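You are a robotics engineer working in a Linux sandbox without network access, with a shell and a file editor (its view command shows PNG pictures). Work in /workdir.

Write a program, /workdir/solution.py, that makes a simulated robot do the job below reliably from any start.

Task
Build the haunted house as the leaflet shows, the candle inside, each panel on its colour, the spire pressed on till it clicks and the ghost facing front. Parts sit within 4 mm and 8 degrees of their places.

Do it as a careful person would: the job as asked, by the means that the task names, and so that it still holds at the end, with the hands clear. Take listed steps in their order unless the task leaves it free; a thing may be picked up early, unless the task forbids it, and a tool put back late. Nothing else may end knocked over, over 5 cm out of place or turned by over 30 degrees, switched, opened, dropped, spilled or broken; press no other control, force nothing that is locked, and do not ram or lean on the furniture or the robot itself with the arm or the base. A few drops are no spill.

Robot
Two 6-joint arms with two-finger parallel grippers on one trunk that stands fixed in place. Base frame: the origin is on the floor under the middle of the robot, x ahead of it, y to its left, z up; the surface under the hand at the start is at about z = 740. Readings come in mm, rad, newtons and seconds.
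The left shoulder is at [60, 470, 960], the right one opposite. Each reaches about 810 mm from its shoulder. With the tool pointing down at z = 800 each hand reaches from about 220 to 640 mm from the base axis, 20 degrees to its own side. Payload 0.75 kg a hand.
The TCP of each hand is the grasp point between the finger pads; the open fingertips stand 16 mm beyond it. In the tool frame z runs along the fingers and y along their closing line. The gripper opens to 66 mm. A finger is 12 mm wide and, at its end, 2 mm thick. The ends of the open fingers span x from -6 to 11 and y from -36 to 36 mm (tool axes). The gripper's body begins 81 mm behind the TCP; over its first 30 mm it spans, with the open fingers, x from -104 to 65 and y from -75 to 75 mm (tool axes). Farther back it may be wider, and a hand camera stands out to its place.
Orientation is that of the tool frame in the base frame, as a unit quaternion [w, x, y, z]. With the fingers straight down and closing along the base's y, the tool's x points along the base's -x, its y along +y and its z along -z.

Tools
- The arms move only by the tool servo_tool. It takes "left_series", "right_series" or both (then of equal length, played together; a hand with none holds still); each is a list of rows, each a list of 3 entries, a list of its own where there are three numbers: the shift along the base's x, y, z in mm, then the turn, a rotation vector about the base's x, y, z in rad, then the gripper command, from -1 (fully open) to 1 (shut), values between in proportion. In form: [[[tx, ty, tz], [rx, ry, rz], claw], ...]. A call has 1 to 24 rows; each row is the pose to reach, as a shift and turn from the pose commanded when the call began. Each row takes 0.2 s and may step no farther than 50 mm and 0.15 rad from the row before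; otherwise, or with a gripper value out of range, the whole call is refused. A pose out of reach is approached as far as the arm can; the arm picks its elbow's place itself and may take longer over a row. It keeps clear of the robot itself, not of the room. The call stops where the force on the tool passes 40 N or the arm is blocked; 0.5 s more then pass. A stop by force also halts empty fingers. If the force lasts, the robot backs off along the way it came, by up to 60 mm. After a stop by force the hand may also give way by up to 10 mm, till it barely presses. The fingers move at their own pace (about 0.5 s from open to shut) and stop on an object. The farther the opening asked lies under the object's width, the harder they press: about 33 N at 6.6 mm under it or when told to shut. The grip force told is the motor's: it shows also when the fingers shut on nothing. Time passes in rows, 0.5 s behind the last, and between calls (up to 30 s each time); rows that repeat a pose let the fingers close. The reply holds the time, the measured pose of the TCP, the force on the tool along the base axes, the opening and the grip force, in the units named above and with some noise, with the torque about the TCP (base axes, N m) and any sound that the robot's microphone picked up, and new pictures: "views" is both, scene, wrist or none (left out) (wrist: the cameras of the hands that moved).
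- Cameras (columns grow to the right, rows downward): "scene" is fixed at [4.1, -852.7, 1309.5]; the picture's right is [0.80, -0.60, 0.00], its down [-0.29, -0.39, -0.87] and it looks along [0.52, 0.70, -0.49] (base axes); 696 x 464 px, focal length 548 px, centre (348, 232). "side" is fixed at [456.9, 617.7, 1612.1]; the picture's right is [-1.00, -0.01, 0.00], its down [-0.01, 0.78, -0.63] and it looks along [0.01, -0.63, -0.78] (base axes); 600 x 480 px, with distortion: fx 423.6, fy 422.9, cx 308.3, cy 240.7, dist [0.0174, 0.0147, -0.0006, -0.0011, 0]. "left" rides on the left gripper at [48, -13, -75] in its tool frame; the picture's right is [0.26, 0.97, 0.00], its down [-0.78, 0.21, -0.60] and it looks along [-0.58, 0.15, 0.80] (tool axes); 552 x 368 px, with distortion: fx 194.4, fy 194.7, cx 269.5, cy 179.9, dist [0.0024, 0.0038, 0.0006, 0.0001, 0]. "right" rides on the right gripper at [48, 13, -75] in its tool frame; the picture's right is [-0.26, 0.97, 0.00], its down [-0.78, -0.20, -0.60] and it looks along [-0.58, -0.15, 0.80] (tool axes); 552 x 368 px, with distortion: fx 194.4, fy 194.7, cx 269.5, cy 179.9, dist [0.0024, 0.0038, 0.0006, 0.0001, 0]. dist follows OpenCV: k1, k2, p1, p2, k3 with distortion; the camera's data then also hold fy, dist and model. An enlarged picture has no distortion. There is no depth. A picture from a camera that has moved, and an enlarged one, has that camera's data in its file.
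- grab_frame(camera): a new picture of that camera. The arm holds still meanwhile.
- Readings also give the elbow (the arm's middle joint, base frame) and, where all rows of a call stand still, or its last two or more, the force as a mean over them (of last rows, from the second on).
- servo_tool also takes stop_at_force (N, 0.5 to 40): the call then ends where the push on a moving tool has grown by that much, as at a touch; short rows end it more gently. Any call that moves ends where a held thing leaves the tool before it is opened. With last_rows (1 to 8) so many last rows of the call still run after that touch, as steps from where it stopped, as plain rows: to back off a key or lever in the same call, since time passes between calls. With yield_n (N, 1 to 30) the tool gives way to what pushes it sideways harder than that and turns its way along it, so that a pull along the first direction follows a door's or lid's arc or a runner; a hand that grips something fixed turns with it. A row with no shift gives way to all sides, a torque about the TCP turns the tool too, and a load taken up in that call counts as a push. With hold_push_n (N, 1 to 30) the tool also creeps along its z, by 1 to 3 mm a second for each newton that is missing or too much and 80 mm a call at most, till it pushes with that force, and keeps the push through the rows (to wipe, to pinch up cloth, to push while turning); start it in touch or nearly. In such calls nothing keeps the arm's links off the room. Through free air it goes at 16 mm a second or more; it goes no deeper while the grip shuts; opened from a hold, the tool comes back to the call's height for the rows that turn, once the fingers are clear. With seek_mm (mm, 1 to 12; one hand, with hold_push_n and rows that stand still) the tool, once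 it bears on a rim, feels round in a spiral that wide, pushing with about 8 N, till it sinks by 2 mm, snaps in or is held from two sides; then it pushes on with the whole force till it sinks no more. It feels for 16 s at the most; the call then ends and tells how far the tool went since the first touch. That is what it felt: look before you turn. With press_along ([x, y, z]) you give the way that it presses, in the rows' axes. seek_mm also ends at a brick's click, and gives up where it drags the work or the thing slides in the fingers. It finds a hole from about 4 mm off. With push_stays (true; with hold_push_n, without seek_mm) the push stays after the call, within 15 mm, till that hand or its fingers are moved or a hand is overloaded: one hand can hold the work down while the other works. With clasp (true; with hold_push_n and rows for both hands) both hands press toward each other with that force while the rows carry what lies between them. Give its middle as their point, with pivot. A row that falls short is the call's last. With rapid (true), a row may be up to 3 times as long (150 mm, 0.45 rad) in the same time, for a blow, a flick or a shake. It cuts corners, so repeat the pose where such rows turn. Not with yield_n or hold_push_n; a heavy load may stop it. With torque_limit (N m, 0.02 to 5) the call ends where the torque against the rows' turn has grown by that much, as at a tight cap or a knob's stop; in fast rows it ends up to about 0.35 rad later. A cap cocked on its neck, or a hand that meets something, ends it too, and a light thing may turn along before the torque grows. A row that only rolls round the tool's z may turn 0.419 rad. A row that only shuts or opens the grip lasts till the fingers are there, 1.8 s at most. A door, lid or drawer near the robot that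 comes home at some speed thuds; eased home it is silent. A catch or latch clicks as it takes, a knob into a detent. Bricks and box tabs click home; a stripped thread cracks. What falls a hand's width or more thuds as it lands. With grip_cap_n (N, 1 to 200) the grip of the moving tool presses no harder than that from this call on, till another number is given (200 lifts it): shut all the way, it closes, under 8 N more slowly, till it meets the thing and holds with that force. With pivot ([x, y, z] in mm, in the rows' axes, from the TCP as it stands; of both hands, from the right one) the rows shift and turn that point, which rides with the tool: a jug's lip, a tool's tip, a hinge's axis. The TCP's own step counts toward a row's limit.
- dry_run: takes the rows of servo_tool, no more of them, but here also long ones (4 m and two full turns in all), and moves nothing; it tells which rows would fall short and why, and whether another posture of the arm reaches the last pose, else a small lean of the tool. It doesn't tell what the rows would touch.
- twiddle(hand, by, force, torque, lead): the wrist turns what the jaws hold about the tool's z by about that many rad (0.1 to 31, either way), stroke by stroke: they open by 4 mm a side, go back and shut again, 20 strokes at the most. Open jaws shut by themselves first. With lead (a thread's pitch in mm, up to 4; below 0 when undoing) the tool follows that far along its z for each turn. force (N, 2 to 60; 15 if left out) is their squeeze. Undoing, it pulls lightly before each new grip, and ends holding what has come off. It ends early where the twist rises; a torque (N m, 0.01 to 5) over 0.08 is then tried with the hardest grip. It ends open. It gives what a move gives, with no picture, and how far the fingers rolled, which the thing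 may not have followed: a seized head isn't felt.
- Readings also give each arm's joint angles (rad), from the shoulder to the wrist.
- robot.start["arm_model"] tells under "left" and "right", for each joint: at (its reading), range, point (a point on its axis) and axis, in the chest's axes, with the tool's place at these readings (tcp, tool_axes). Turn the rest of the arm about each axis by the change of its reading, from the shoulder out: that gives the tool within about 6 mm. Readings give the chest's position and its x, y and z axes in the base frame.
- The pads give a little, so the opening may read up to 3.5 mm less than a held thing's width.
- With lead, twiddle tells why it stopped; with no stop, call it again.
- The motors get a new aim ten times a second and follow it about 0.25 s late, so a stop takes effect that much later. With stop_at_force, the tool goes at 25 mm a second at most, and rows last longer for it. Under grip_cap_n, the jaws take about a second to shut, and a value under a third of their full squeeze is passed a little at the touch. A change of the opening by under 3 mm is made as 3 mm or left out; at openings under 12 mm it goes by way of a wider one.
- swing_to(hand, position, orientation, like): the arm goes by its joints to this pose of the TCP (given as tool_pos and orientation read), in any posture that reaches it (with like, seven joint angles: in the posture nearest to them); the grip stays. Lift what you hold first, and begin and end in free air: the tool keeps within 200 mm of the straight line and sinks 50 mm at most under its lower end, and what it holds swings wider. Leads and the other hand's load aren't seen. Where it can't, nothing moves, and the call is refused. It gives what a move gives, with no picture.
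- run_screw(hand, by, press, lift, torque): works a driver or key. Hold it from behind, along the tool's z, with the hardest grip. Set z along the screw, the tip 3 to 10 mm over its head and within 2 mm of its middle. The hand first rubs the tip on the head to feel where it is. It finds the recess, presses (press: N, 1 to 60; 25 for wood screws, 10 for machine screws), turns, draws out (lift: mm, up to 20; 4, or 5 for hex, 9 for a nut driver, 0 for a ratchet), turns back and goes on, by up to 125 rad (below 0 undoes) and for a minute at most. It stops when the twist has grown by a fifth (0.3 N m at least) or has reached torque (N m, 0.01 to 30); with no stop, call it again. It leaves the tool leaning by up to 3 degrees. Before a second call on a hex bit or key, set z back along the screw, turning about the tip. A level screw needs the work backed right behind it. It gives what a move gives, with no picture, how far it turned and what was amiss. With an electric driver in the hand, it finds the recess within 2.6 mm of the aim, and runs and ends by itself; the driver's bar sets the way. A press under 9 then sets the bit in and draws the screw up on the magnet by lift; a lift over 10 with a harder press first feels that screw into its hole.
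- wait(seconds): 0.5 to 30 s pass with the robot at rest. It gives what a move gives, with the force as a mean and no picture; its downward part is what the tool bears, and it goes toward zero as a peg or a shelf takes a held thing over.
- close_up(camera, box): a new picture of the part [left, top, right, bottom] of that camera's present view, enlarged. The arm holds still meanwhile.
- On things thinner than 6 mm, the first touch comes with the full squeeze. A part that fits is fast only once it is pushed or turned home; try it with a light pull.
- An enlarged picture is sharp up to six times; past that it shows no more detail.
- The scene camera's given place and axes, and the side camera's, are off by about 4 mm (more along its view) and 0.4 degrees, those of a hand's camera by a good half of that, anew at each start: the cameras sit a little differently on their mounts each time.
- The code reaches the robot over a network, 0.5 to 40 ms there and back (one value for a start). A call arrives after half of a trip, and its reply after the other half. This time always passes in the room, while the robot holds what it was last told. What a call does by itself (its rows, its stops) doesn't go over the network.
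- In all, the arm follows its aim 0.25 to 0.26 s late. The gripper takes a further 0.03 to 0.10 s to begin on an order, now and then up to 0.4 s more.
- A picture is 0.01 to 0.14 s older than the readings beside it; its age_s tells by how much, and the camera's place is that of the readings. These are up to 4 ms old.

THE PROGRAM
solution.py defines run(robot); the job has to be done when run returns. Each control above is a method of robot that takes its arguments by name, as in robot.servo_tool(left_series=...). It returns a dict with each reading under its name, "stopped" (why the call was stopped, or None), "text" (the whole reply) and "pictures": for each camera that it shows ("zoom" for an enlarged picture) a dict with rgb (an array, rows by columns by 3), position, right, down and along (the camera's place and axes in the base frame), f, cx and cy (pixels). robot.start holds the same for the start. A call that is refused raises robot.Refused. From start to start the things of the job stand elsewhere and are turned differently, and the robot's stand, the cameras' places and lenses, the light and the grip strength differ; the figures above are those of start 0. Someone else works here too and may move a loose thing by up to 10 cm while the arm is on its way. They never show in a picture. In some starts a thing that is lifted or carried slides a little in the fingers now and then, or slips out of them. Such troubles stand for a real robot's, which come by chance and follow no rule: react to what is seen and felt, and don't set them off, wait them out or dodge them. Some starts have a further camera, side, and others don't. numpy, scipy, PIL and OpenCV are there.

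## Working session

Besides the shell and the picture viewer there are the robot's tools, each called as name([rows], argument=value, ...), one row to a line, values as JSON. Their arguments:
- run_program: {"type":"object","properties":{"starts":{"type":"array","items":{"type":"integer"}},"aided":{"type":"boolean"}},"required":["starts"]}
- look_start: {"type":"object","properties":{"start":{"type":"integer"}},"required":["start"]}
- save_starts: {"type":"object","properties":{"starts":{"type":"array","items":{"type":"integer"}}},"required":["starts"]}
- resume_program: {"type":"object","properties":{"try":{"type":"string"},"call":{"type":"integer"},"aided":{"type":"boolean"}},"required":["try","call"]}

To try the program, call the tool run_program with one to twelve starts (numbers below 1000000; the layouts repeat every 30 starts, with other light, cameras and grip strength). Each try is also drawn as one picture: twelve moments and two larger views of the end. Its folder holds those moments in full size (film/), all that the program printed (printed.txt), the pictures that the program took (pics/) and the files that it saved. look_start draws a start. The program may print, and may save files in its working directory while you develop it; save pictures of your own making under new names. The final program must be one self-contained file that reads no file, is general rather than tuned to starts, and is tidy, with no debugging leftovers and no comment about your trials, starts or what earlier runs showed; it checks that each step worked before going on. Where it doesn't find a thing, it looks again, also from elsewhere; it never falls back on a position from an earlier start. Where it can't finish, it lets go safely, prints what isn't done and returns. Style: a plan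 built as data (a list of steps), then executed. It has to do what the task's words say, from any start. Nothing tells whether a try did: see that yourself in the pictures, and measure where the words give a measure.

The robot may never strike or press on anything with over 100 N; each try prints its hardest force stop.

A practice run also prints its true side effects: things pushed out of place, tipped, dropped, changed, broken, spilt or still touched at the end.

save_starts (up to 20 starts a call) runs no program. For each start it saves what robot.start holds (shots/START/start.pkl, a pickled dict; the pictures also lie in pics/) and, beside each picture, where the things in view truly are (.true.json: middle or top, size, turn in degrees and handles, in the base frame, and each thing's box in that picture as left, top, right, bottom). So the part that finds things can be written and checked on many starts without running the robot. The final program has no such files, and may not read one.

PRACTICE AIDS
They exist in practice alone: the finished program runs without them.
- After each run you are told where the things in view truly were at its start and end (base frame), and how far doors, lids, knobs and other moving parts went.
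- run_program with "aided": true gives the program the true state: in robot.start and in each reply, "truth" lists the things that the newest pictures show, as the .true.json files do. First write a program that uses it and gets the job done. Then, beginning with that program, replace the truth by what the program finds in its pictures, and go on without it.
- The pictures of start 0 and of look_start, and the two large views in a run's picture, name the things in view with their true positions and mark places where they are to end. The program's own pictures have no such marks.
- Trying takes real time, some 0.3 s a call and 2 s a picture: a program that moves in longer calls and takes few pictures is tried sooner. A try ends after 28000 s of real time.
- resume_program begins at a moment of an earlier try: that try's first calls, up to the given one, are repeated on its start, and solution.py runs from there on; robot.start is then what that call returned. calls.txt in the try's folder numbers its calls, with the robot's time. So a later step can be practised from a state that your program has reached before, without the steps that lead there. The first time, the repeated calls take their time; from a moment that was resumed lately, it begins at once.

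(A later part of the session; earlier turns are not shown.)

run_program(starts=[136,137,138,139,140,141,142,143,144,145,146,147])

```text
start 136: the program ran to its end; ended at 1564 s after 913 calls; force stops 0; side effects: none; picture: runs/028_start136/film.png
truly, at the start (base frame, mm): haunted house base middle [506.0, -20.0, 761.0], turned -102.0 degrees; battery candle middle [370.0, 185.0, 767.0], turned 90.0 degrees; corner post middle [570.0, -228.0, 810.0], turned -90.0 degrees; corner post middle [570.0, -286.0, 810.0], turned -90.0 degrees; corner post middle [570.0, -344.0, 810.0], turned -90.0 degrees; corner post middle [570.0, -402.0, 810.0], turned -90.0 degrees; door panel middle [567.0, 401.0, 795.0], turned -87.0 degrees; bat panel middle [471.0, 396.0, 795.0], turned -87.0 degrees; cat panel middle [615.0, 404.0, 795.0], turned -87.0 degrees; web panel middle [519.0, 398.0, 795.0], turned -87.0 degrees; ceiling plate middle [330.0, 365.0, 784.0], turned -98.0 degrees; house roof middle [355.0, -333.0, 775.0], turned 106.0 degrees; bare tree middle [624.0, 280.0, 811.0], turned -87.0 degrees; little ghost middle [420.0, -469.0, 773.0], turned 69.0 degrees; picket fence middle [481.0, 272.0, 773.0], turned -87.0 degrees; picket fence middle [553.0, 276.0, 773.0], turned -87.0 degrees
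truly, at the end (base frame, mm): haunted house base middle [372.0, 54.0, 761.0], turned -97.0 degrees; battery candle middle [411.0, 50.0, 785.0], turned -38.0 degrees; corner post middle [368.0, 105.0, 822.0], turned -7.0 degrees; corner post middle [356.0, 6.0, 822.0], turned -8.0 degrees; corner post middle [468.0, 93.0, 822.0], turned -97.0 degrees; corner post middle [455.0, -7.0, 822.0], turned -7.0 degrees; door panel middle [362.0, 56.0, 821.0], turned -97.0 degrees; bat panel middle [406.0, 0.0, 821.0], turned -7.0 degrees; cat panel middle [418.0, 98.0, 821.0], turned -7.0 degrees; web panel middle [462.0, 43.0, 821.0], turned -97.0 degrees; ceiling plate middle [412.0, 50.0, 916.0], turned 83.0 degrees; house roof middle [412.0, 50.0, 913.0], turned -97.0 degrees; bare tree middle [425.0, 156.0, 823.0], turned -98.0 degrees; little ghost middle [333.0, -47.0, 792.0], turned -97.0 degrees; picket fence middle [289.0, 151.0, 785.0], turned -97.0 degrees; picket fence middle [267.0, -18.0, 785.0], turned -97.0 degrees
Stopped: the ceiling is nowhere to be seen. Not done: inspect base
time 1556 cpu 145

start 137: the program ran to its end; ended at 1582 s after 988 calls; force stops 0; side effects: none; picture: runs/028_start137/film.png
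truly, at the start (base frame, mm): haunted house base middle [464.0, -4.0, 761.0], turned -153.0 degrees; battery candle middle [317.0, 240.0, 767.0], turned -154.0 degrees; corner post middle [520.0, -225.0, 810.0], turned -93.0 degrees; corner post middle [517.0, -283.0, 810.0], turned -93.0 degrees; corner post middle [514.0, -341.0, 810.0], turned -93.0 degrees; corner post middle [512.0, -399.0, 810.0], turned -93.0 degrees; door panel middle [546.0, 373.0, 795.0], turned -89.0 degrees; bat panel middle [450.0, 370.0, 795.0], turned -89.0 degrees; cat panel middle [594.0, 374.0, 795.0], turned -89.0 degrees; web panel middle [498.0, 371.0, 795.0], turned -89.0 degrees; ceiling plate middle [339.0, 362.0, 784.0], turned 82.0 degrees; house roof middle [323.0, -398.0, 775.0], turned -1.0 degrees; bare tree middle [599.0, 250.0, 811.0], turned -89.0 degrees; little ghost middle [619.0, -441.0, 773.0], turned 55.0 degrees; picket fence middle [455.0, 247.0, 773.0], turned -89.0 degrees; picket fence middle [527.0, 248.0, 773.0], turned -89.0 degrees
truly, at the end (base frame, mm): haunted house base middle [352.0, -20.0, 761.0], turned -163.0 degrees; battery candle middle [364.0, -57.0, 785.0], turned 136.0 degrees; corner post middle [397.0, 4.0, 822.0], turned -73.0 degrees; corner post middle [301.0, -25.0, 822.0], turned -73.0 degrees; corner post middle [426.0, -92.0, 822.0], turned -74.0 degrees; corner post middle [330.0, -120.0, 822.0], turned -73.0 degrees; door panel middle [349.0, -10.0, 821.0], turned 17.0 degrees; bat panel middle [315.0, -73.0, 821.0], turned -73.0 degrees; cat panel middle [411.0, -44.0, 821.0], turned -73.0 degrees; web panel middle [377.0, -106.0, 821.0], turned -163.0 degrees; ceiling plate middle [364.0, -58.0, 916.0], turned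 107.0 degrees; house roof middle [364.0, -58.0, 913.0], turned -73.0 degrees; bare tree middle [467.0, -26.0, 823.0], turned 17.0 degrees; little ghost middle [243.0, -26.0, 792.0], turned -163.0 degrees; picket fence middle [405.0, 96.0, 785.0], turned -163.0 degrees; picket fence middle [243.0, 46.0, 785.0], turned -163.0 degrees
the post 3 has slid in the fingers; trying again
the ceiling has slid in the fingers; trying again
the pumpkin is not where it was; trying again
The haunted house is built.
time 1617 cpu 139

start 138: the program ran to its end; ended at 1295 s after 785 calls; force stops 0; side effects: none; picture: runs/028_start138/film.png
truly, at the start (base frame, mm): haunted house base middle [472.0, 84.0, 761.0], turned -97.0 degrees; battery candle middle [305.0, 223.0, 767.0], turned 130.0 degrees; corner post middle [567.0, -162.0, 810.0], turned -73.0 degrees; corner post middle [583.0, -218.0, 810.0], turned -73.0 degrees; corner post middle [600.0, -274.0, 810.0], turned -73.0 degrees; corner post middle [617.0, -329.0, 810.0], turned -73.0 degrees; door panel middle [576.0, 499.0, 795.0], turned -93.0 degrees; bat panel middle [480.0, 504.0, 795.0], turned -93.0 degrees; cat panel middle [624.0, 496.0, 795.0], turned -93.0 degrees; web panel middle [528.0, 501.0, 795.0], turned -93.0 degrees; ceiling plate middle [326.0, 466.0, 784.0], turned 80.0 degrees; house roof middle [343.0, -235.0, 775.0], turned -140.0 degrees; bare tree middle [619.0, 372.0, 811.0], turned -93.0 degrees; little ghost middle [544.0, -321.0, 780.0], turned -73.0 degrees; picket fence middle [475.0, 380.0, 773.0], turned -93.0 degrees; picket fence middle [547.0, 376.0, 773.0], turned -93.0 degrees
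truly, at the end (base frame, mm): haunted house base middle [369.0, 72.0, 761.0], turned -99.0 degrees; battery candle middle [407.0, 65.0, 785.0], turned -170.0 degrees; corner post middle [367.0, 123.0, 822.0], turned -9.0 degrees; corner post middle [351.0, 24.0, 822.0], turned -9.0 degrees; corner post middle [466.0, 108.0, 822.0], turned -9.0 degrees; corner post middle [450.0, 9.0, 822.0], turned -9.0 degrees; door panel middle [359.0, 73.0, 821.0], turned 81.0 degrees; bat panel middle [401.0, 16.0, 821.0], turned 171.0 degrees; cat panel middle [416.0, 116.0, 821.0], turned 171.0 degrees; web panel middle [458.0, 59.0, 821.0], turned 81.0 degrees; ceiling plate middle [408.0, 66.0, 916.0], turned 172.0 degrees; house roof middle [408.0, 65.0, 913.0], turned 171.0 degrees; bare tree middle [425.0, 173.0, 823.0], turned -99.0 degrees; little ghost middle [328.0, -29.0, 792.0], turned -99.0 degrees; picket fence middle [288.0, 170.0, 785.0], turned -99.0 degrees; picket fence middle [262.0, 2.0, 785.0], turned -99.0 degrees
the yellow panel is not where it was; trying again
the spire is not where it was; trying again
The haunted house is built.
time 1425 cpu 122

start 139: the program ran to its end; ended at 1340 s after 802 calls; force stops 0; side effects: none; picture: runs/028_start139/film.png
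truly, at the start (base frame, mm): haunted house base middle [426.0, -73.0, 761.0], turned -3.0 degrees; battery candle middle [397.0, 121.0, 767.0], turned 178.0 degrees; corner post middle [602.0, -323.0, 810.0], turned -79.0 degrees; corner post middle [613.0, -380.0, 810.0], turned -79.0 degrees; corner post middle [625.0, -436.0, 810.0], turned -79.0 degrees; corner post middle [636.0, -493.0, 810.0], turned -79.0 degrees; door panel middle [561.0, 285.0, 795.0], turned -89.0 degrees; bat panel middle [465.0, 284.0, 795.0], turned -89.0 degrees; cat panel middle [609.0, 286.0, 795.0], turned -89.0 degrees; web panel middle [513.0, 285.0, 795.0], turned -89.0 degrees; ceiling plate middle [336.0, 240.0, 784.0], turned -84.0 degrees; house roof middle [349.0, -412.0, 775.0], turned -115.0 degrees; bare tree middle [613.0, 162.0, 811.0], turned -89.0 degrees; little ghost middle [565.0, -478.0, 780.0], turned -79.0 degrees; picket fence middle [469.0, 160.0, 773.0], turned -89.0 degrees; picket fence middle [541.0, 161.0, 773.0], turned -89.0 degrees
truly, at the end (base frame, mm): haunted house base middle [388.0, -30.0, 761.0], turned 1.0 degrees; battery candle middle [387.0, 11.0, 785.0], turned -125.0 degrees; corner post middle [338.0, -40.0, 822.0], turned 1.0 degrees; corner post middle [438.0, -38.0, 822.0], turned 1.0 degrees; corner post middle [336.0, 60.0, 822.0], turned 2.0 degrees; corner post middle [436.0, 62.0, 822.0], turned 91.0 degrees; door panel middle [388.0, -39.0, 821.0], turned 1.0 degrees; bat panel middle [437.0, 12.0, 821.0], turned -89.0 degrees; cat panel middle [337.0, 10.0, 821.0], turned -89.0 degrees; web panel middle [386.0, 61.0, 821.0], turned 1.0 degrees; ceiling plate middle [388.0, 12.0, 916.0], turned 1.0 degrees; house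 roof middle [388.0, 11.0, 913.0], turned 91.0 degrees; bare tree middle [279.0, 9.0, 823.0], turned 0.0 degrees; little ghost middle [495.0, -53.0, 792.0], turned 1.0 degrees; picket fence middle [304.0, -125.0, 785.0], turned -179.0 degrees; picket fence middle [474.0, -123.0, 785.0], turned 1.0 degrees
The haunted house is built.
time 1373 cpu 117

start 140: the program ran to its end; ended at 1619 s after 975 calls; force stops 0; side effects: none; picture: runs/028_start140/film.png
truly, at the start (base frame, mm): haunted house base middle [419.0, -81.0, 761.0], turned 176.0 degrees; battery candle middle [359.0, 164.0, 767.0], turned -87.0 degrees; corner post middle [548.0, -293.0, 810.0], turned -85.0 degrees; corner post middle [553.0, -351.0, 810.0], turned -85.0 degrees; corner post middle [559.0, -409.0, 810.0], turned -85.0 degrees; corner post middle [564.0, -467.0, 810.0], turned -85.0 degrees; door panel middle [513.0, 250.0, 795.0], turned -89.0 degrees; bat panel middle [417.0, 249.0, 795.0], turned -89.0 degrees; cat panel middle [561.0, 250.0, 795.0], turned -89.0 degrees; web panel middle [465.0, 250.0, 795.0], turned -89.0 degrees; ceiling plate middle [297.0, 382.0, 784.0], turned 159.0 degrees; house roof middle [348.0, -386.0, 775.0], turned -1.0 degrees; bare tree middle [564.0, 126.0, 811.0], turned -89.0 degrees; little ghost middle [591.0, -541.0, 773.0], turned 179.0 degrees; picket fence middle [420.0, 125.0, 773.0], turned -89.0 degrees; picket fence middle [492.0, 126.0, 773.0], turned -89.0 degrees
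truly, at the end (base frame, mm): haunted house base middle [353.0, -58.0, 761.0], turned 170.0 degrees; battery candle middle [345.0, -98.0, 785.0], turned -142.0 degrees; corner post middle [404.0, -57.0, 822.0], turned -10.0 degrees; corner post middle [306.0, -39.0, 822.0], turned -10.0 degrees; corner post middle [387.0, -156.0, 822.0], turned -9.0 degrees; corner post middle [288.0, -138.0, 822.0], turned -11.0 degrees; door panel middle [355.0, -49.0, 821.0], turned -11.0 degrees; bat panel middle [297.0, -88.0, 821.0], turned -100.0 degrees; cat panel middle [395.0, -107.0, 821.0], turned 80.0 degrees; web panel middle [338.0, -148.0, 821.0], turned 170.0 degrees; ceiling plate middle [347.0, -97.0, 916.0], turned 169.0 degrees; house roof middle [347.0, -98.0, 913.0], turned 79.0 degrees; bare tree middle [452.0, -117.0, 823.0], turned -10.0 degrees; little ghost middle [253.0, -15.0, 792.0], turned 170.0 degrees; picket fence middle [454.0, 20.0, 785.0], turned -10.0 degrees; picket fence middle [286.0, 50.0, 785.0], turned -10.0 degrees
the right arm finds no free way; trying again
the right arm finds no free way; trying again
the right arm finds no free way; trying again
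the right arm finds no free way; trying again
The haunted house is built.
time 1643 cpu 142

start 141: the program ran to its end; ended at 1218 s after 746 calls; force stops 0; side effects: none; picture: runs/028_start141/film.png
truly, at the start (base frame, mm): haunted house base middle [503.0, -9.0, 761.0], turned -111.0 degrees; battery candle middle [305.0, 110.0, 767.0], turned 88.0 degrees; corner post middle [597.0, -223.0, 810.0], turned -90.0 degrees; corner post middle [597.0, -281.0, 810.0], turned -90.0 degrees; corner post middle [597.0, -339.0, 810.0], turned -90.0 degrees; corner post middle [596.0, -397.0, 810.0], turned -90.0 degrees; door panel middle [550.0, 395.0, 795.0], turned -87.0 degrees; bat panel middle [454.0, 390.0, 795.0], turned -87.0 degrees; cat panel middle [598.0, 398.0, 795.0], turned -87.0 degrees; web panel middle [502.0, 392.0, 795.0], turned -87.0 degrees; ceiling plate middle [327.0, 361.0, 784.0], turned -84.0 degrees; house roof middle [374.0, -430.0, 775.0], turned -72.0 degrees; bare tree middle [607.0, 274.0, 811.0], turned -87.0 degrees; little ghost middle [584.0, -478.0, 773.0], turned 59.0 degrees; picket fence middle [464.0, 266.0, 773.0], turned -87.0 degrees; picket fence middle [535.0, 270.0, 773.0], turned -87.0 degrees
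truly, at the end (base frame, mm): haunted house base middle [383.0, 52.0, 761.0], turned -110.0 degrees; battery candle middle [420.0, 39.0, 785.0], turned 70.0 degrees; corner post middle [391.0, 102.0, 822.0], turned -20.0 degrees; corner post middle [356.0, 8.0, 822.0], turned -20.0 degrees; corner post middle [485.0, 68.0, 822.0], turned -110.0 degrees; corner post middle [451.0, -26.0, 822.0], turned -20.0 degrees; door panel middle [374.0, 55.0, 821.0], turned -110.0 degrees; bat panel middle [404.0, -9.0, 821.0], turned -20.0 degrees; cat panel middle [438.0, 84.0, 821.0], turned -20.0 degrees; web panel middle [468.0, 21.0, 821.0], turned 70.0 degrees; ceiling plate middle [421.0, 38.0, 916.0], turned 160.0 degrees; house roof middle [421.0, 39.0, 913.0], turned -110.0 degrees; bare tree middle [458.0, 139.0, 823.0], turned -110.0 degrees; little ghost middle [323.0, -39.0, 792.0], turned -107.0 degrees; picket fence middle [323.0, 164.0, 785.0], turned -110.0 degrees; picket fence middle [265.0, 4.0, 785.0], turned 70.0 degrees
The haunted house is built.
time 1256 cpu 110

start 142: the program ran to its end; ended at 1509 s after 922 calls; force stops 0; side effects: none; picture: runs/028_start142/film.png
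truly, at the start (base frame, mm): haunted house base middle [497.0, 52.0, 761.0], turned 104.0 degrees; battery candle middle [321.0, 290.0, 767.0], turned -83.0 degrees; corner post middle [575.0, -209.0, 810.0], turned -92.0 degrees; corner post middle [573.0, -267.0, 810.0], turned -92.0 degrees; corner post middle [570.0, -325.0, 810.0], turned -92.0 degrees; corner post middle [568.0, -383.0, 810.0], turned -92.0 degrees; door panel middle [571.0, 447.0, 795.0], turned -96.0 degrees; bat panel middle [475.0, 456.0, 795.0], turned -96.0 degrees; cat panel middle [619.0, 442.0, 795.0], turned -96.0 degrees; web panel middle [523.0, 451.0, 795.0], turned -96.0 degrees; ceiling plate middle [346.0, 459.0, 784.0], turned -180.0 degrees; house roof middle [379.0, -413.0, 775.0], turned -92.0 degrees; bare tree middle [609.0, 318.0, 811.0], turned -96.0 degrees; little ghost middle [502.0, -351.0, 780.0], turned -92.0 degrees; picket fence middle [466.0, 332.0, 773.0], turned -96.0 degrees; picket fence middle [537.0, 325.0, 773.0], turned -96.0 degrees
truly, at the end (base frame, mm): haunted house base middle [365.0, 81.0, 761.0], turned 99.0 degrees; battery candle middle [324.0, 76.0, 785.0], turned -160.0 degrees; corner post middle [383.0, 34.0, 822.0], turned 9.0 degrees; corner post middle [367.0, 133.0, 822.0], turned 9.0 degrees; corner post middle [284.0, 18.0, 822.0], turned 10.0 degrees; corner post middle [267.0, 117.0, 822.0], turned 9.0 degrees; door panel middle [375.0, 83.0, 821.0], turned 99.0 degrees; bat panel middle [316.0, 125.0, 821.0], turned -171.0 degrees; cat panel middle [334.0, 26.0, 821.0], turned -171.0 degrees; web panel middle [276.0, 67.0, 821.0], turned 99.0 degrees; ceiling plate middle [325.0, 75.0, 916.0], turned 99.0 degrees;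 house roof middle [326.0, 75.0, 913.0], turned 99.0 degrees; bare tree middle [343.0, -31.0, 823.0], turned -81.0 degrees; little ghost middle [373.0, 190.0, 792.0], turned 99.0 degrees; picket fence middle [472.0, 13.0, 785.0], turned 99.0 degrees; picket fence middle [445.0, 180.0, 785.0], turned -81.0 degrees
the orange panel has slid in the fingers; trying again
the ghost is not where it was; trying again
The haunted house is built.
time 1673 cpu 144

start 143: the program ran to its end; ended at 1277 s after 773 calls; force stops 0; side effects: none; picture: runs/028_start143/film.png
truly, at the start (base frame, mm): haunted house base middle [433.0, 100.0, 761.0], turned -18.0 degrees; battery candle middle [382.0, 356.0, 767.0], turned -36.0 degrees; corner post middle [601.0, -114.0, 810.0], turned -92.0 degrees; corner post middle [599.0, -172.0, 810.0], turned -92.0 degrees; corner post middle [596.0, -230.0, 810.0], turned -92.0 degrees; corner post middle [594.0, -288.0, 810.0], turned -92.0 degrees; door panel middle [571.0, 512.0, 795.0], turned -93.0 degrees; bat panel middle [475.0, 516.0, 795.0], turned -93.0 degrees; cat panel middle [619.0, 509.0, 795.0], turned -93.0 degrees; web panel middle [523.0, 514.0, 795.0], turned -93.0 degrees; ceiling plate middle [342.0, 494.0, 784.0], turned -90.0 degrees; house roof middle [336.0, -272.0, 775.0], turned -97.0 degrees; bare tree middle [616.0, 385.0, 811.0], turned -93.0 degrees; little ghost middle [473.0, -381.0, 773.0], turned -115.0 degrees; picket fence middle [472.0, 392.0, 773.0], turned -93.0 degrees; picket fence middle [544.0, 389.0, 773.0], turned -93.0 degrees
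truly, at the end (base frame, mm): haunted house base middle [379.0, 23.0, 761.0], turned -12.0 degrees; battery candle middle [386.0, 61.0, 785.0], turned -61.0 degrees; corner post middle [328.0, 23.0, 822.0], turned -102.0 degrees; corner post middle [426.0, 3.0, 822.0], turned -12.0 degrees; corner post middle [348.0, 121.0, 822.0], turned -11.0 degrees; corner post middle [446.0, 101.0, 822.0], turned -102.0 degrees; door panel middle [378.0, 13.0, 821.0], turned 168.0 degrees; bat panel middle [437.0, 51.0, 821.0], turned 78.0 degrees; cat panel middle [338.0, 72.0, 821.0], turned 79.0 degrees; web panel middle [397.0, 111.0, 821.0], turned 169.0 degrees; ceiling plate middle [387.0, 62.0, 916.0], turned -12.0 degrees; house roof middle [387.0, 62.0, 913.0], turned -102.0 degrees; bare tree middle [281.0, 84.0, 823.0], turned -12.0 degrees; little ghost middle [478.0, -23.0, 792.0], turned -12.0 degrees; picket fence middle [277.0, -53.0, 785.0], turned 169.0 degrees; picket fence middle [443.0, -88.0, 785.0], turned -12.0 degrees
The haunted house is built.
time 1341 cpu 118

start 144: the program ran to its end; ended at 1440 s after 875 calls; force stops 0; side effects: none; picture: runs/028_start144/film.png
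truly, at the start (base frame, mm): haunted house base middle [445.0, 2.0, 761.0], turned -1.0 degrees; battery candle middle [313.0, 177.0, 767.0], turned -91.0 degrees; corner post middle [571.0, -257.0, 810.0], turned -87.0 degrees; corner post middle [574.0, -315.0, 810.0], turned -87.0 degrees; corner post middle [576.0, -373.0, 810.0], turned -87.0 degrees; corner post middle [579.0, -431.0, 810.0], turned -87.0 degrees; door panel middle [508.0, 402.0, 795.0], turned -93.0 degrees; bat panel middle [412.0, 406.0, 795.0], turned -93.0 degrees; cat panel middle [556.0, 399.0, 795.0], turned -93.0 degrees; web panel middle [460.0, 404.0, 795.0], turned -93.0 degrees; ceiling plate middle [278.0, 355.0, 784.0], turned -76.0 degrees; house roof middle [342.0, -349.0, 775.0], turned 98.0 degrees; bare tree middle [552.0, 275.0, 811.0], turned -93.0 degrees; little ghost middle [511.0, -405.0, 780.0], turned -87.0 degrees; picket fence middle [408.0, 282.0, 773.0], turned -93.0 degrees; picket fence middle [480.0, 279.0, 773.0], turned -93.0 degrees
truly, at the end (base frame, mm): haunted house base middle [361.0, 4.0, 761.0], turned 7.0 degrees; battery candle middle [355.0, 43.0, 785.0], turned 39.0 degrees; corner post middle [313.0, -13.0, 822.0], turned 7.0 degrees; corner post middle [412.0, 0.0, 822.0], turned 7.0 degrees; corner post middle [300.0, 87.0, 822.0], turned 7.0 degrees; corner post middle [399.0, 99.0, 822.0], turned -83.0 degrees; door panel middle [362.0, -6.0, 821.0], turned 7.0 degrees; bat panel middle [406.0, 49.0, 821.0], turned -83.0 degrees; cat panel middle [307.0, 37.0, 821.0], turned -83.0 degrees; web panel middle [350.0, 93.0, 821.0], turned 7.0 degrees; ceiling plate middle [357.0, 44.0, 916.0], turned 97.0 degrees; house roof middle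 [357.0, 44.0, 913.0], turned 97.0 degrees; bare tree middle [249.0, 29.0, 823.0], turned 7.0 degrees; little ghost middle [469.0, -8.0, 792.0], turned 7.0 degrees; picket fence middle [288.0, -101.0, 785.0], turned -173.0 degrees; picket fence middle [328.0, 543.0, 766.0], turned 0.0 degrees
the candle is not where it was; trying again
the right arm finds no free way; trying again
the right arm finds no free way; trying again
the right arm finds no free way; trying again
the right arm finds no free way; trying again
the right arm finds no free way; trying again
the right arm finds no free way; trying again
the right arm finds no free way; trying again
the right arm finds no free way; trying again
the right arm finds no free way; trying again
the right arm finds no free way; trying again
the right arm finds no free way; trying again
the right arm finds no free way; trying again
Stopped: the fence 2 is not in its place. Not done: install fence 2, inspect base
time 1495 cpu 124

start 145: the program ran to its end; ended at 1514 s after 923 calls; force stops 1, the hardest at 40 N; side effects: none; picture: runs/028_start145/film.png
truly, at the start (base frame, mm): haunted house base middle [424.0, 2.0, 761.0], turned -159.0 degrees; battery candle middle [353.0, 238.0, 767.0], turned -90.0 degrees; corner post middle [631.0, -237.0, 810.0], turned -118.0 degrees; corner post middle [604.0, -288.0, 810.0], turned -118.0 degrees; corner post middle [577.0, -339.0, 810.0], turned -118.0 degrees; corner post middle [549.0, -390.0, 810.0], turned -118.0 degrees; door panel middle [533.0, 404.0, 795.0], turned -84.0 degrees; bat panel middle [438.0, 394.0, 795.0], turned -84.0 degrees; cat panel middle [581.0, 409.0, 795.0], turned -84.0 degrees; web panel middle [486.0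, 399.0, 795.0], turned -84.0 degrees; ceiling plate middle [320.0, 342.0, 784.0], turned 3.0 degrees; house roof middle [346.0, -433.0, 775.0], turned 0.0 degrees; bare tree middle [596.0, 286.0, 811.0], turned -84.0 degrees; little ghost middle [623.0, -478.0, 773.0], turned 72.0 degrees; picket fence middle [453.0, 271.0, 773.0], turned -84.0 degrees; picket fence middle [525.0, 278.0, 773.0], turned -84.0 degrees
truly, at the end (base frame, mm): haunted house base middle [368.0, -42.0, 761.0], turned -166.0 degrees; battery candle middle [377.0, -82.0, 785.0], turned 168.0 degrees; corner post middle [414.0, -20.0, 822.0], turned -76.0 degrees; corner post middle [317.0, -45.0, 822.0], turned -166.0 degrees; corner post middle [439.0, -117.0, 822.0], turned -76.0 degrees; corner post middle [341.0, -143.0, 822.0], turned -76.0 degrees; door panel middle [365.0, -33.0, 821.0], turned -166.0 degrees; bat panel middle [329.0, -94.0, 821.0], turned 104.0 degrees; cat panel middle [426.0, -69.0, 821.0], turned -76.0 degrees; web panel middle [390.0, -129.0, 821.0], turned -165.0 degrees; ceiling plate middle [378.0, -81.0, 916.0], turned -166.0 degrees; house roof middle [378.0, -81.0, 913.0], turned -76.0 degrees; bare tree middle [596.0, 286.0, 811.0], turned -84.0 degrees; little ghost middle [259.0, -45.0, 792.0], turned -165.0 degrees; picket fence middle [453.0, 271.0, 773.0], turned -84.0 degrees; picket fence middle [525.0, 278.0, 773.0], turned -84.0 degrees
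the spire is not where it was; trying again
the pumpkin is not where it was; trying again
the right arm finds no free way; trying again
the right arm finds no free way; trying again
the right arm finds no free way; trying again
the right arm finds no free way; trying again
there is no way to move the tree; trying again
there is no way to move the tree; trying again
there is no way to move the tree; trying again
there is no way to move the tree; trying again
there is no way to move the tree; trying again
there is no way to move the tree; trying again
there is no way to move the tree; trying again
there is no way to move the tree; trying again
there is no way to move the tree; trying again
there is no way to move the tree; trying again
there is no way to move the tree; trying again
there is no way to move the tree; trying again
Stopped: the tree is not in its place. Not done: install tree, install fence 1, install fence 2, inspect base
time 1601 cpu 136

start 146: the program ran to its end; ended at 1345 s after 825 calls; force stops 0; side effects: none; picture: runs/028_start146/film.png
truly, at the start (base frame, mm): haunted house base middle [504.0, -2.0, 761.0], turned 2.0 degrees; battery candle middle [414.0, 221.0, 767.0], turned 159.0 degrees; corner post middle [646.0, -202.0, 810.0], turned -101.0 degrees; corner post middle [635.0, -259.0, 810.0], turned -101.0 degrees; corner post middle [624.0, -315.0, 810.0], turned -101.0 degrees; corner post middle [613.0, -372.0, 810.0], turned -101.0 degrees; door panel middle [620.0, 329.0, 795.0], turned -92.0 degrees; bat panel middle [524.0, 333.0, 795.0], turned -92.0 degrees; cat panel middle [668.0, 327.0, 795.0], turned -92.0 degrees; web panel middle [572.0, 331.0, 795.0], turned -92.0 degrees; ceiling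 plate middle [384.0, 468.0, 784.0], turned -160.0 degrees; house roof middle [396.0, -354.0, 775.0], turned 30.0 degrees; bare tree middle [666.0, 203.0, 811.0], turned -92.0 degrees; little ghost middle [521.0, -435.0, 754.0], turned 168.0 degrees; picket fence middle [522.0, 209.0, 773.0], turned -92.0 degrees; picket fence middle [594.0, 206.0, 773.0], turned -92.0 degrees
truly, at the end (base frame, mm): haunted house base middle [389.0, -12.0, 761.0], turned 10.0 degrees; battery candle middle [381.0, 26.0, 785.0], turned -122.0 degrees; corner post middle [341.0, -32.0, 822.0], turned 10.0 degrees; corner post middle [439.0, -13.0, 822.0], turned -80.0 degrees; corner post middle [323.0, 67.0, 822.0], turned 10.0 degrees; corner post middle [422.0, 86.0, 822.0], turned -79.0 degrees; door panel middle [390.0, -22.0, 821.0], turned 11.0 degrees; bat panel middle [430.0, 36.0, 821.0], turned -79.0 degrees; cat panel middle [332.0, 18.0, 821.0], turned -80.0 degrees; web panel middle [372.0, 76.0, 821.0], turned 10.0 degrees; ceiling plate middle [381.0, 27.0, 916.0], turned 10.0 degrees; house roof middle [381.0, 26.0, 913.0], turned 10.0 degrees; bare tree middle [275.0, 7.0, 823.0], turned 10.0 degrees; little ghost middle [498.0, -18.0, 792.0], turned 10.0 degrees; picket fence middle [322.0, -121.0, 785.0], turned -170.0 degrees; picket fence middle [489.0, -91.0, 785.0], turned 11.0 degrees
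the fence 2 has slid in the fingers; trying again
The haunted house is built.
time 1486 cpu 121

start 147: the program ran to its end; ended at 1345 s after 823 calls; force stops 0; side effects: none; picture: runs/028_start147/film.png
truly, at the start (base frame, mm): haunted house base middle [492.0, 88.0, 761.0], turned -6.0 degrees; battery candle middle [332.0, 331.0, 767.0], turned 47.0 degrees; corner post middle [624.0, -115.0, 810.0], turned -96.0 degrees; corner post middle [618.0, -173.0, 810.0], turned -96.0 degrees; corner post middle [612.0, -230.0, 810.0], turned -96.0 degrees; corner post middle [606.0, -288.0, 810.0], turned -96.0 degrees; door panel middle [589.0, 478.0, 795.0], turned -89.0 degrees; bat panel middle [493.0, 477.0, 795.0], turned -89.0 degrees; cat panel middle [637.0, 479.0, 795.0], turned -89.0 degrees; web panel middle [541.0, 477.0, 795.0], turned -89.0 degrees; ceiling plate middle [333.0, 512.0, 784.0], turned -153.0 degrees; house roof middle [365.0, -156.0, 775.0], turned -108.0 degrees; bare tree middle [642.0, 355.0, 811.0], turned -89.0 degrees; little ghost middle [500.0, -357.0, 773.0], turned 178.0 degrees; picket fence middle [498.0, 353.0, 773.0], turned -89.0 degrees; picket fence middle [570.0, 354.0, 773.0], turned -89.0 degrees
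truly, at the end (base frame, mm): haunted house base middle [346.0, 62.0, 761.0], turned 5.0 degrees; battery candle middle [341.0, 100.0, 785.0], turned 33.0 degrees; corner post middle [297.0, 47.0, 822.0], turned 6.0 degrees; corner post middle [396.0, 56.0, 822.0], turned 6.0 degrees; corner post middle [287.0, 146.0, 822.0], turned 6.0 degrees; corner post middle [387.0, 156.0, 822.0], turned -85.0 degrees; door panel middle [346.0, 52.0, 821.0], turned 5.0 degrees; bat panel middle [391.0, 105.0, 821.0], turned -85.0 degrees; cat panel middle [293.0, 96.0, 821.0], turned -85.0 degrees; web panel middle [337.0, 151.0, 821.0], turned 5.0 degrees; ceiling plate middle [341.0, 101.0, 916.0], turned 96.0 degrees; house roof middle [341.0, 100.0, 913.0], turned 6.0 degrees; bare tree middle [234.0, 91.0, 823.0], turned 5.0 degrees; little ghost middle [454.0, 47.0, 792.0], turned 5.0 degrees; picket fence middle [270.0, -41.0, 785.0], turned -175.0 degrees; picket fence middle [439.0, -25.0, 785.0], turned 5.0 degrees
the pumpkin is not where it was; trying again
the right arm cannot follow its line; trying again
The haunted house is built.
time 1379 cpu 124
```

```bash
cd /workdir && grep -n "=====\|TROUBLE\|STOP\|route\|search\|INSPECT" runs/028_start144/log.txt | tail -42 | cut -c1-220; echo; grep -n "=====\|TROUBLE\|STOP\|route\|search\|SOUND" runs/028_start145/log.txt | awk '/install pumpkin/{f=1} f' | head -50 | cut -c1-220; echo; awk '/===== inspect/{f=1} f' runs/028_start136/log.txt | grep -v "  p[0-9]* . \(post\|base\|fence\|yellow\|green\|orange\|purple\|tree\|ghost\|pumpkin\|candle\)" | head -50 | cut -c1-400
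```

```text
437: 701 route purple panel 0.1 14.0 [('left', array([404.,  57., 772.]), array([ 0.,  0., 83.]))]
496: 773 ===== install ceiling 466 cpu 80
497: 773 route ceiling 0.3 14.0 [('left', array([354.,  50., 872.]), array([ 0.,  0., 42.]))]
576: 831 ===== install roof 503 cpu 83
577: 831 route roof 0.4 14.0 [('right', array([354.,  50., 878.]), array([ 0.,  0., 59.]))]
641: 889 ===== install spire 542 cpu 86
642: 890 route spire 3.3 14.0 [('right', array([354.,  50., 948.]), array([ 0.,  0., 16.]))]
691: 939 ===== install pumpkin 573 cpu 90
692: 943 route pumpkin 1.8 14.0 [('right', array([317., -52., 772.]), array([-1.,  0., 19.]))]
722: 993 ===== install ghost 610 cpu 94
723: 993 route ghost 1.6 14.0 [('right', array([467.,  -2., 772.]), array([ 1., -3., 32.]))]
758:1052 ===== install tree 649 cpu 98
759:1052 route tree 0.2 14.0 [('left', array([246.,  36., 772.]), array([ 0.,  0., 75.]))]
793:1113 ===== install fence 1 682 cpu 103
794:1114 route fence 1 6.0 14.0 [('left', array([292.,   8., 990.]), array([-14.,   0.,  23.])), ('right', array([287., -95., 772.]), array([28.,  0., 23.]))]
842:1242 ===== install fence 2 741 cpu 110
843:1243 route fence 2 7.7 14.0 [('left', array([ 330.,  120., 1052.]), array([-28.,   0.,  23.])), ('right', array([456., -73., 772.]), array([14.,  0., 23.]))]
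861:1295 TROUBLE the right arm finds no free way
862:1296 route fence 2 6.2 14.0 [('left', array([ 330.,  120., 1052.]), array([-28.,  -0.,  22.])), ('right', array([456., -73., 772.]), array([14.,  0., 23.]))]
864:1312 TROUBLE the right arm finds no free way
865:1313 route fence 2 6.2 14.0 [('left', array([ 330.,  120., 1052.]), array([-27.,  -0.,  24.])), ('right', array([456., -73., 772.]), array([14.,  0., 23.]))]
867:1331 TROUBLE the right arm finds no free way
868:1331 route fence 2 6.5 14.0 [('left', array([ 330.,  120., 1052.]), array([-27.,  -0.,  24.])), ('right', array([456., -73., 772.]), array([14.,  0., 23.]))]
870:1349 TROUBLE the right arm finds no free way
871:1349 route fence 2 6.4 14.0 [('left', array([ 330.,  120., 1052.]), array([-27.,  -0.,  23.])), ('right', array([456., -73., 772.]), array([14.,  0., 23.]))]
873:1354 TROUBLE the right arm finds no free way
874:1354 route fence 2 6.3 14.0 [('left', array([ 330.,  120., 1052.]), array([-27.,  -0.,  24.])), ('right', array([456., -73., 772.]), array([14.,  0., 23.]))]
876:1359 TROUBLE the right arm finds no free way
877:1359 route fence 2 6.4 14.0 [('left', array([ 330.,  120., 1052.]), array([-28.,  -0.,  24.])), ('right', array([456., -73., 772.]), array([14.,  0., 23.]))]
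879:1363 TROUBLE the right arm finds no free way
880:1363 route fence 2 6.3 14.0 [('left', array([ 330.,  120., 1052.]), array([-28.,  -0.,  23.])), ('right', array([456., -73., 772.]), array([14.,  0., 23.]))]
882:1367 TROUBLE the right arm finds no free way
883:1368 route fence 2 6.4 14.0 [('left', array([ 330.,  120., 1052.]), array([-28.,  -0.,  24.])), ('right', array([456., -73., 772.]), array([14.,  0., 23.]))]
885:1372 TROUBLE the right arm finds no free way
886:1372 route fence 2 6.4 14.0 [('left', array([ 330.,  120., 1052.]), array([-28.,  -0.,  24.])), ('right', array([456., -73., 772.]), array([14.,  0., 23.]))]
888:1376 TROUBLE the right arm finds no free way
889:1376 route fence 2 6.3 14.0 [('left', array([ 330.,  120., 1052.]), array([-28.,  -0.,  23.])), ('right', array([456., -73., 772.]), array([14.,  0., 23.]))]
891:1381 TROUBLE the right arm finds no free way
892:1381 route fence 2 6.3 14.0 [('left', array([ 330.,  120., 1052.]), array([-28.,  -0.,  24.])), ('right', array([456., -73., 772.]), array([14.,  0., 23.]))]
894:1385 TROUBLE the right arm finds no free way
895:1386 route fence 2 0.3 14.0 [('left', array([478., 285., 760.]), array([-28.,  -0.,  24.]))]
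927:1439 route fence 2 0.5 14.0 [('left', array([407., 287., 760.]), array([-28.,  -0.,  23.]))]

822:1115 ===== install pumpkin 637 cpu 95
823:1118 route pumpkin 6.8 14.0 [('right', array([276., 130., 740.]), array([-1.,  0., 19.])), ('left', array([404.,  25., 772.]), array([ 1.,  0., 19.]))]
851:1180 route pumpkin 1.9 14.0 [('left', array([404.,  24., 772.]), array([ 1.,  0., 19.]))]
858:1197 TROUBLE the pumpkin is not where it was
874:1210 route pumpkin 1.6 14.0 [('left', array([404.,  24., 772.]), array([-1.,  0., 19.]))]
924:1310 ===== install ghost 744 cpu 110
930:1331 route ghost 2.8 14.0 [('right', array([261., -44., 772.]), array([ 1.,  0., 33.]))]
940:1360 TROUBLE the right arm finds no free way
941:1360 route ghost 7.7 14.0 [('right', array([ 396., -300.,  752.]), array([-1., -0., 33.])), ('right', array([261., -44., 772.]), array([ 1.,  0., 33.]))]
942:1362 TROUBLE the right arm finds no free way
943:1363 route ghost 7.7 14.0 [('right', array([ 396., -300.,  752.]), array([-1., -0., 33.])), ('right', array([261., -44., 772.]), array([ 1.,  0., 33.]))]
944:1364 TROUBLE the right arm finds no free way
945:1365 route ghost 7.7 14.0 [('right', array([ 396., -300.,  752.]), array([-1., -0., 33.])), ('right', array([261., -44., 772.]), array([ 1.,  0., 33.]))]
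946:1366 TROUBLE the right arm finds no free way
947:1368 route ghost 0.0 14.0 [('right', array([ 396., -300.,  752.]), array([-1., -0., 33.]))]
973:1403 route ghost 3.7 14.0 [('right', array([260., -44., 772.]), array([ 1., -0., 33.]))]
1016:1477 ===== install tree 844 cpu 122
1017:1477 route tree inf 14.0 [('left', array([483., -55., 772.]), array([ 0.,  0., 52.]))]
1018:1478 route tree inf 6.0 [('left', array([483., -55., 772.]), array([ 0.,  0., 52.]))]
1019:1478 TROUBLE there is no way to move the tree
1022:1497 route tree inf 14.0 [('left', array([483., -55., 772.]), array([ 0.,  0., 52.]))]
1023:1497 route tree inf 6.0 [('left', array([483., -55., 772.]), array([ 0.,  0., 52.]))]
1024:1497 TROUBLE there is no way to move the tree
1027:1505 route tree inf 14.0 [('left', array([483., -55., 772.]), array([ 0.,  0., 52.]))]
1028:1506 route tree inf 6.0 [('left', array([483., -55., 772.]), array([ 0.,  0., 52.]))]
1029:1506 TROUBLE there is no way to move the tree
1034:1516 route tree inf 14.0 [('left', array([483., -55., 772.]), array([ 0.,  0., 52.]))]
1035:1516 route tree inf 6.0 [('left', array([483., -55., 772.]), array([ 0.,  0., 52.]))]
1036:1516 TROUBLE there is no way to move the tree
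1041:1524 route tree inf 14.0 [('left', array([483., -55., 772.]), array([ 0.,  0., 52.]))]
1042:1524 route tree inf 6.0 [('left', array([483., -55., 772.]), array([ 0.,  0., 52.]))]
1043:1524 TROUBLE there is no way to move the tree
1048:1533 route tree inf 14.0 [('left', array([483., -55., 772.]), array([ 0.,  0., 52.]))]
1049:1533 route tree inf 6.0 [('left', array([483., -55., 772.]), array([ 0.,  0., 52.]))]
1050:1533 TROUBLE there is no way to move the tree
1053:1545 route tree inf 14.0 [('left', array([483., -55., 772.]), array([ 0.,  0., 52.]))]
1054:1545 route tree inf 6.0 [('left', array([483., -55., 772.]), array([ 0.,  0., 52.]))]
1055:1545 TROUBLE there is no way to move the tree
1058:1554 route tree inf 14.0 [('left', array([483., -54., 772.]), array([ 0.,  0., 52.]))]
1059:1554 route tree inf 6.0 [('left', array([483., -54., 772.]), array([ 0.,  0., 52.]))]
1060:1554 TROUBLE there is no way to move the tree
1065:1564 route tree inf 14.0 [('left', array([483., -55., 772.]), array([ 0.,  0., 52.]))]
1066:1564 route tree inf 6.0 [('left', array([483., -55., 772.]), array([ 0.,  0., 52.]))]
1067:1564 TROUBLE there is no way to move the tree
1072:1575 route tree inf 14.0 [('left', array([483., -54., 772.]), array([ 0.,  0., 52.]))]
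1073:1576 route tree inf 6.0 [('left', array([483., -54., 772.]), array([ 0.,  0., 52.]))]
1074:1576 TROUBLE there is no way to move the tree
1079:1585 route tree inf 14.0 [('left', array([483., -55., 772.]), array([ 0.,  0., 52.]))]
1080:1585 route tree inf 6.0 [('left', array([483., -55., 772.]), array([ 0.,  0., 52.]))]
1081:1585 TROUBLE there is no way to move the tree

1317 ===== inspect base 777 cpu 120
1330   p248 l ceiling sh 0.66 n 27 su 0 [-0.1 -0.1  0.1  0.   0.   0.1]
1330   p248 l roof sh 0.62 n 54 su 1 [-0.7  0.3 -0.4  0.1  0.1  0. ]
1330   p248 l spire sh 0.93 n 16 su 0 [-0.5  0.1 -0.3  0.   0.  -0. ]
1333   p249 l ceiling sh 0.00 n 0 su 0 [0. 0. 0. 0. 0. 0.]
1333   p249 l roof sh 0.88 n 219 su 2 [-0.5 -0.2  0.3 -0.1  0.2 -0.3]
1333   p249 l spire sh 0.96 n 29 su 0 [-0.2  0.2  0.2 -0.  -0.1  0. ]
1344   p250 r ceiling sh 0.00 n 0 su 0 [0. 0. 0. 0. 0. 0.]
1344   p250 r roof sh 0.98 n 143 su 1 [ 0.2 -0.7  0.3  0.2 -0.  -0.1]
1344   p250 r spire sh 0.00 n 0 su 0 [0. 0. 0. 0. 0. 0.]
1347   p251 r ceiling sh 0.00 n 0 su 0 [0. 0. 0. 0. 0. 0.]
1347   p251 r roof sh 0.74 n 144 su 3 [ 0.4  0.4  1.1  0.1  0.  -0. ]
1347   p251 r spire sh 1.00 n 31 su 0 [ 0.3  0.2  0.1 -0.   0.1 -0. ]
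1348 INSPECT {'post 3': 0.87, 'ceiling': 0.66, 'roof': 0.98, 'pumpkin': 0.96, 'tree': 0.95, 'fence 1': 0.8, 'post 4': 0.93, 'ghost': 1.0, 'fence 2': 0.94}
1348 PLACED candle [-0.9  0.1 -0.3  0.  -0.1 -0. ]
1348 PLACED post 1 [ 0.1 -0.2 -0.  -0.   0.2  0.2]
1348 PLACED post 2 [ 0.1  0.4 -0.1 -0.1  0.2 -0.1]
1348 PLACED post 3 [-0.1  0.3 -0.3  0.1  0.1 -0.6]
1348 PLACED post 4 [-0.2 -0.  -0.  -0.   0.1 -0.4]
1348 PLACED yellow panel [-0.  -0.  -0.1 -0.2 -0.2 -0.4]
1348 PLACED green panel [-0.8  0.1 -0.3  0.   0.1  0. ]
1348 PLACED orange panel [-1.5  0.2  0.1  0.   0.5 -0.2]
1348 PLACED purple panel [-0.2 -0.1 -0.6  0.   0.  -0.3]
1358   p253 l ceiling sh 0.00 n 0 su 0 [0. 0. 0. 0. 0. 0.]
1358   p253 l ceiling sh 0.00 n 0 su 0 [0. 0. 0. 0. 0. 0.]
1358   p253 l ceiling sh 0.00 n 0 su 0 [0. 0. 0. 0. 0. 0.]
1358   p253 l ceiling sh 0.00 n 0 su 0 [0. 0. 0. 0. 0. 0.]
1358   p253 l ceiling sh 0.07 n 8 su 7 [ 0.3 -6.8  0.1  0.1 -0.4 16. ]
1358   p253 l ceiling sh 0.09 n 10 su 2 [ 7.9 -4.3  0.2  0.   0.1  1.6]
1358   p253 l ceiling sh 0.01 n 4 su 4 [11.8  0.5  0.1 -0.   0.   3.9]
1362   p254 l ceiling sh 0.00 n 0 su 0 [0. 0. 0. 0. 0. 0.]
1362   p254 l ceiling sh 0.00 n 0 su 0 [0. 0. 0. 0. 0. 0.]
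1362   p254 l ceiling sh 0.00 n 0 su 0 [0. 0. 0. 0. 0. 0.]
1363   p254 l ceiling sh 0.00 n 0 su 0 [0. 0. 0. 0. 0. 0.]
1363   p254 l ceiling sh 0.01 n 15 su 0 [ 0.7  0.7  0.   0.3  0.1 -4.1]
1363   p254 l ceiling sh 0.09 n 8 su 2 [-0.5  6.9 -0.2  0.4 -0.3 -1. ]
1363   p254 l ceiling sh 0.13 n 10 su 9 [12.6 13.1 -0.1 -0.3  0.3 -0.7]
1372   p256 l ceiling sh 0.00 n 0 su 0 [0. 0. 0. 0. 0. 0.]
1372   p256 l ceiling sh 0.02 n 28 su 7 [-16.2  -2.3  -0.3   0.1  -0.2  -3. ]
1372   p256 l ceiling sh 0.05 n 13 su 1 [-3.2  1.1 -0.1 -0.2 -0.   3.9]
1372   p256 l ceiling sh 0.06 n 70 su 6 [ 6.8 -0.5 -0.1  0.5  0.7 14.4]
1376   p257 l ceiling sh 0.00 n 0 su 0 [0. 0. 0. 0. 0. 0.]
1376   p257 l ceiling sh 0.13 n 16 su 1 [-0.8 -3.4 -0.2 -0.2  0.1 -4.2]
1376   p257 l ceiling sh 0.04 n 11 su 1 [ 2.2 -3.3 -0.1  0.1  0.2  7.2]
1376   p257 l ceiling sh 0.17 n 57 su 12 [-6.6  0.4 -0.3 -0.4  0.1 23.4]
1379   p258 l ceiling sh 0.00 n 0 su 0 [0. 0. 0. 0. 0. 0.]
1379   p258 l ceiling sh 0.21 n 9 su 9 [ 5.1 17.1 -0.  -0.3  0.1  4. ]
1379   p258 l ceiling sh 0.15 n 19 su 1 [ 2.5  4.4  0.  -0.3 -0.1 -3.2]
1379   p258 l ceiling sh 0.00 n 0 su 0 [0. 0. 0. 0. 0. 0.]
1386   p260 r ceiling sh 0.00 n 0 su 0 [0. 0. 0. 0. 0. 0.]
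```

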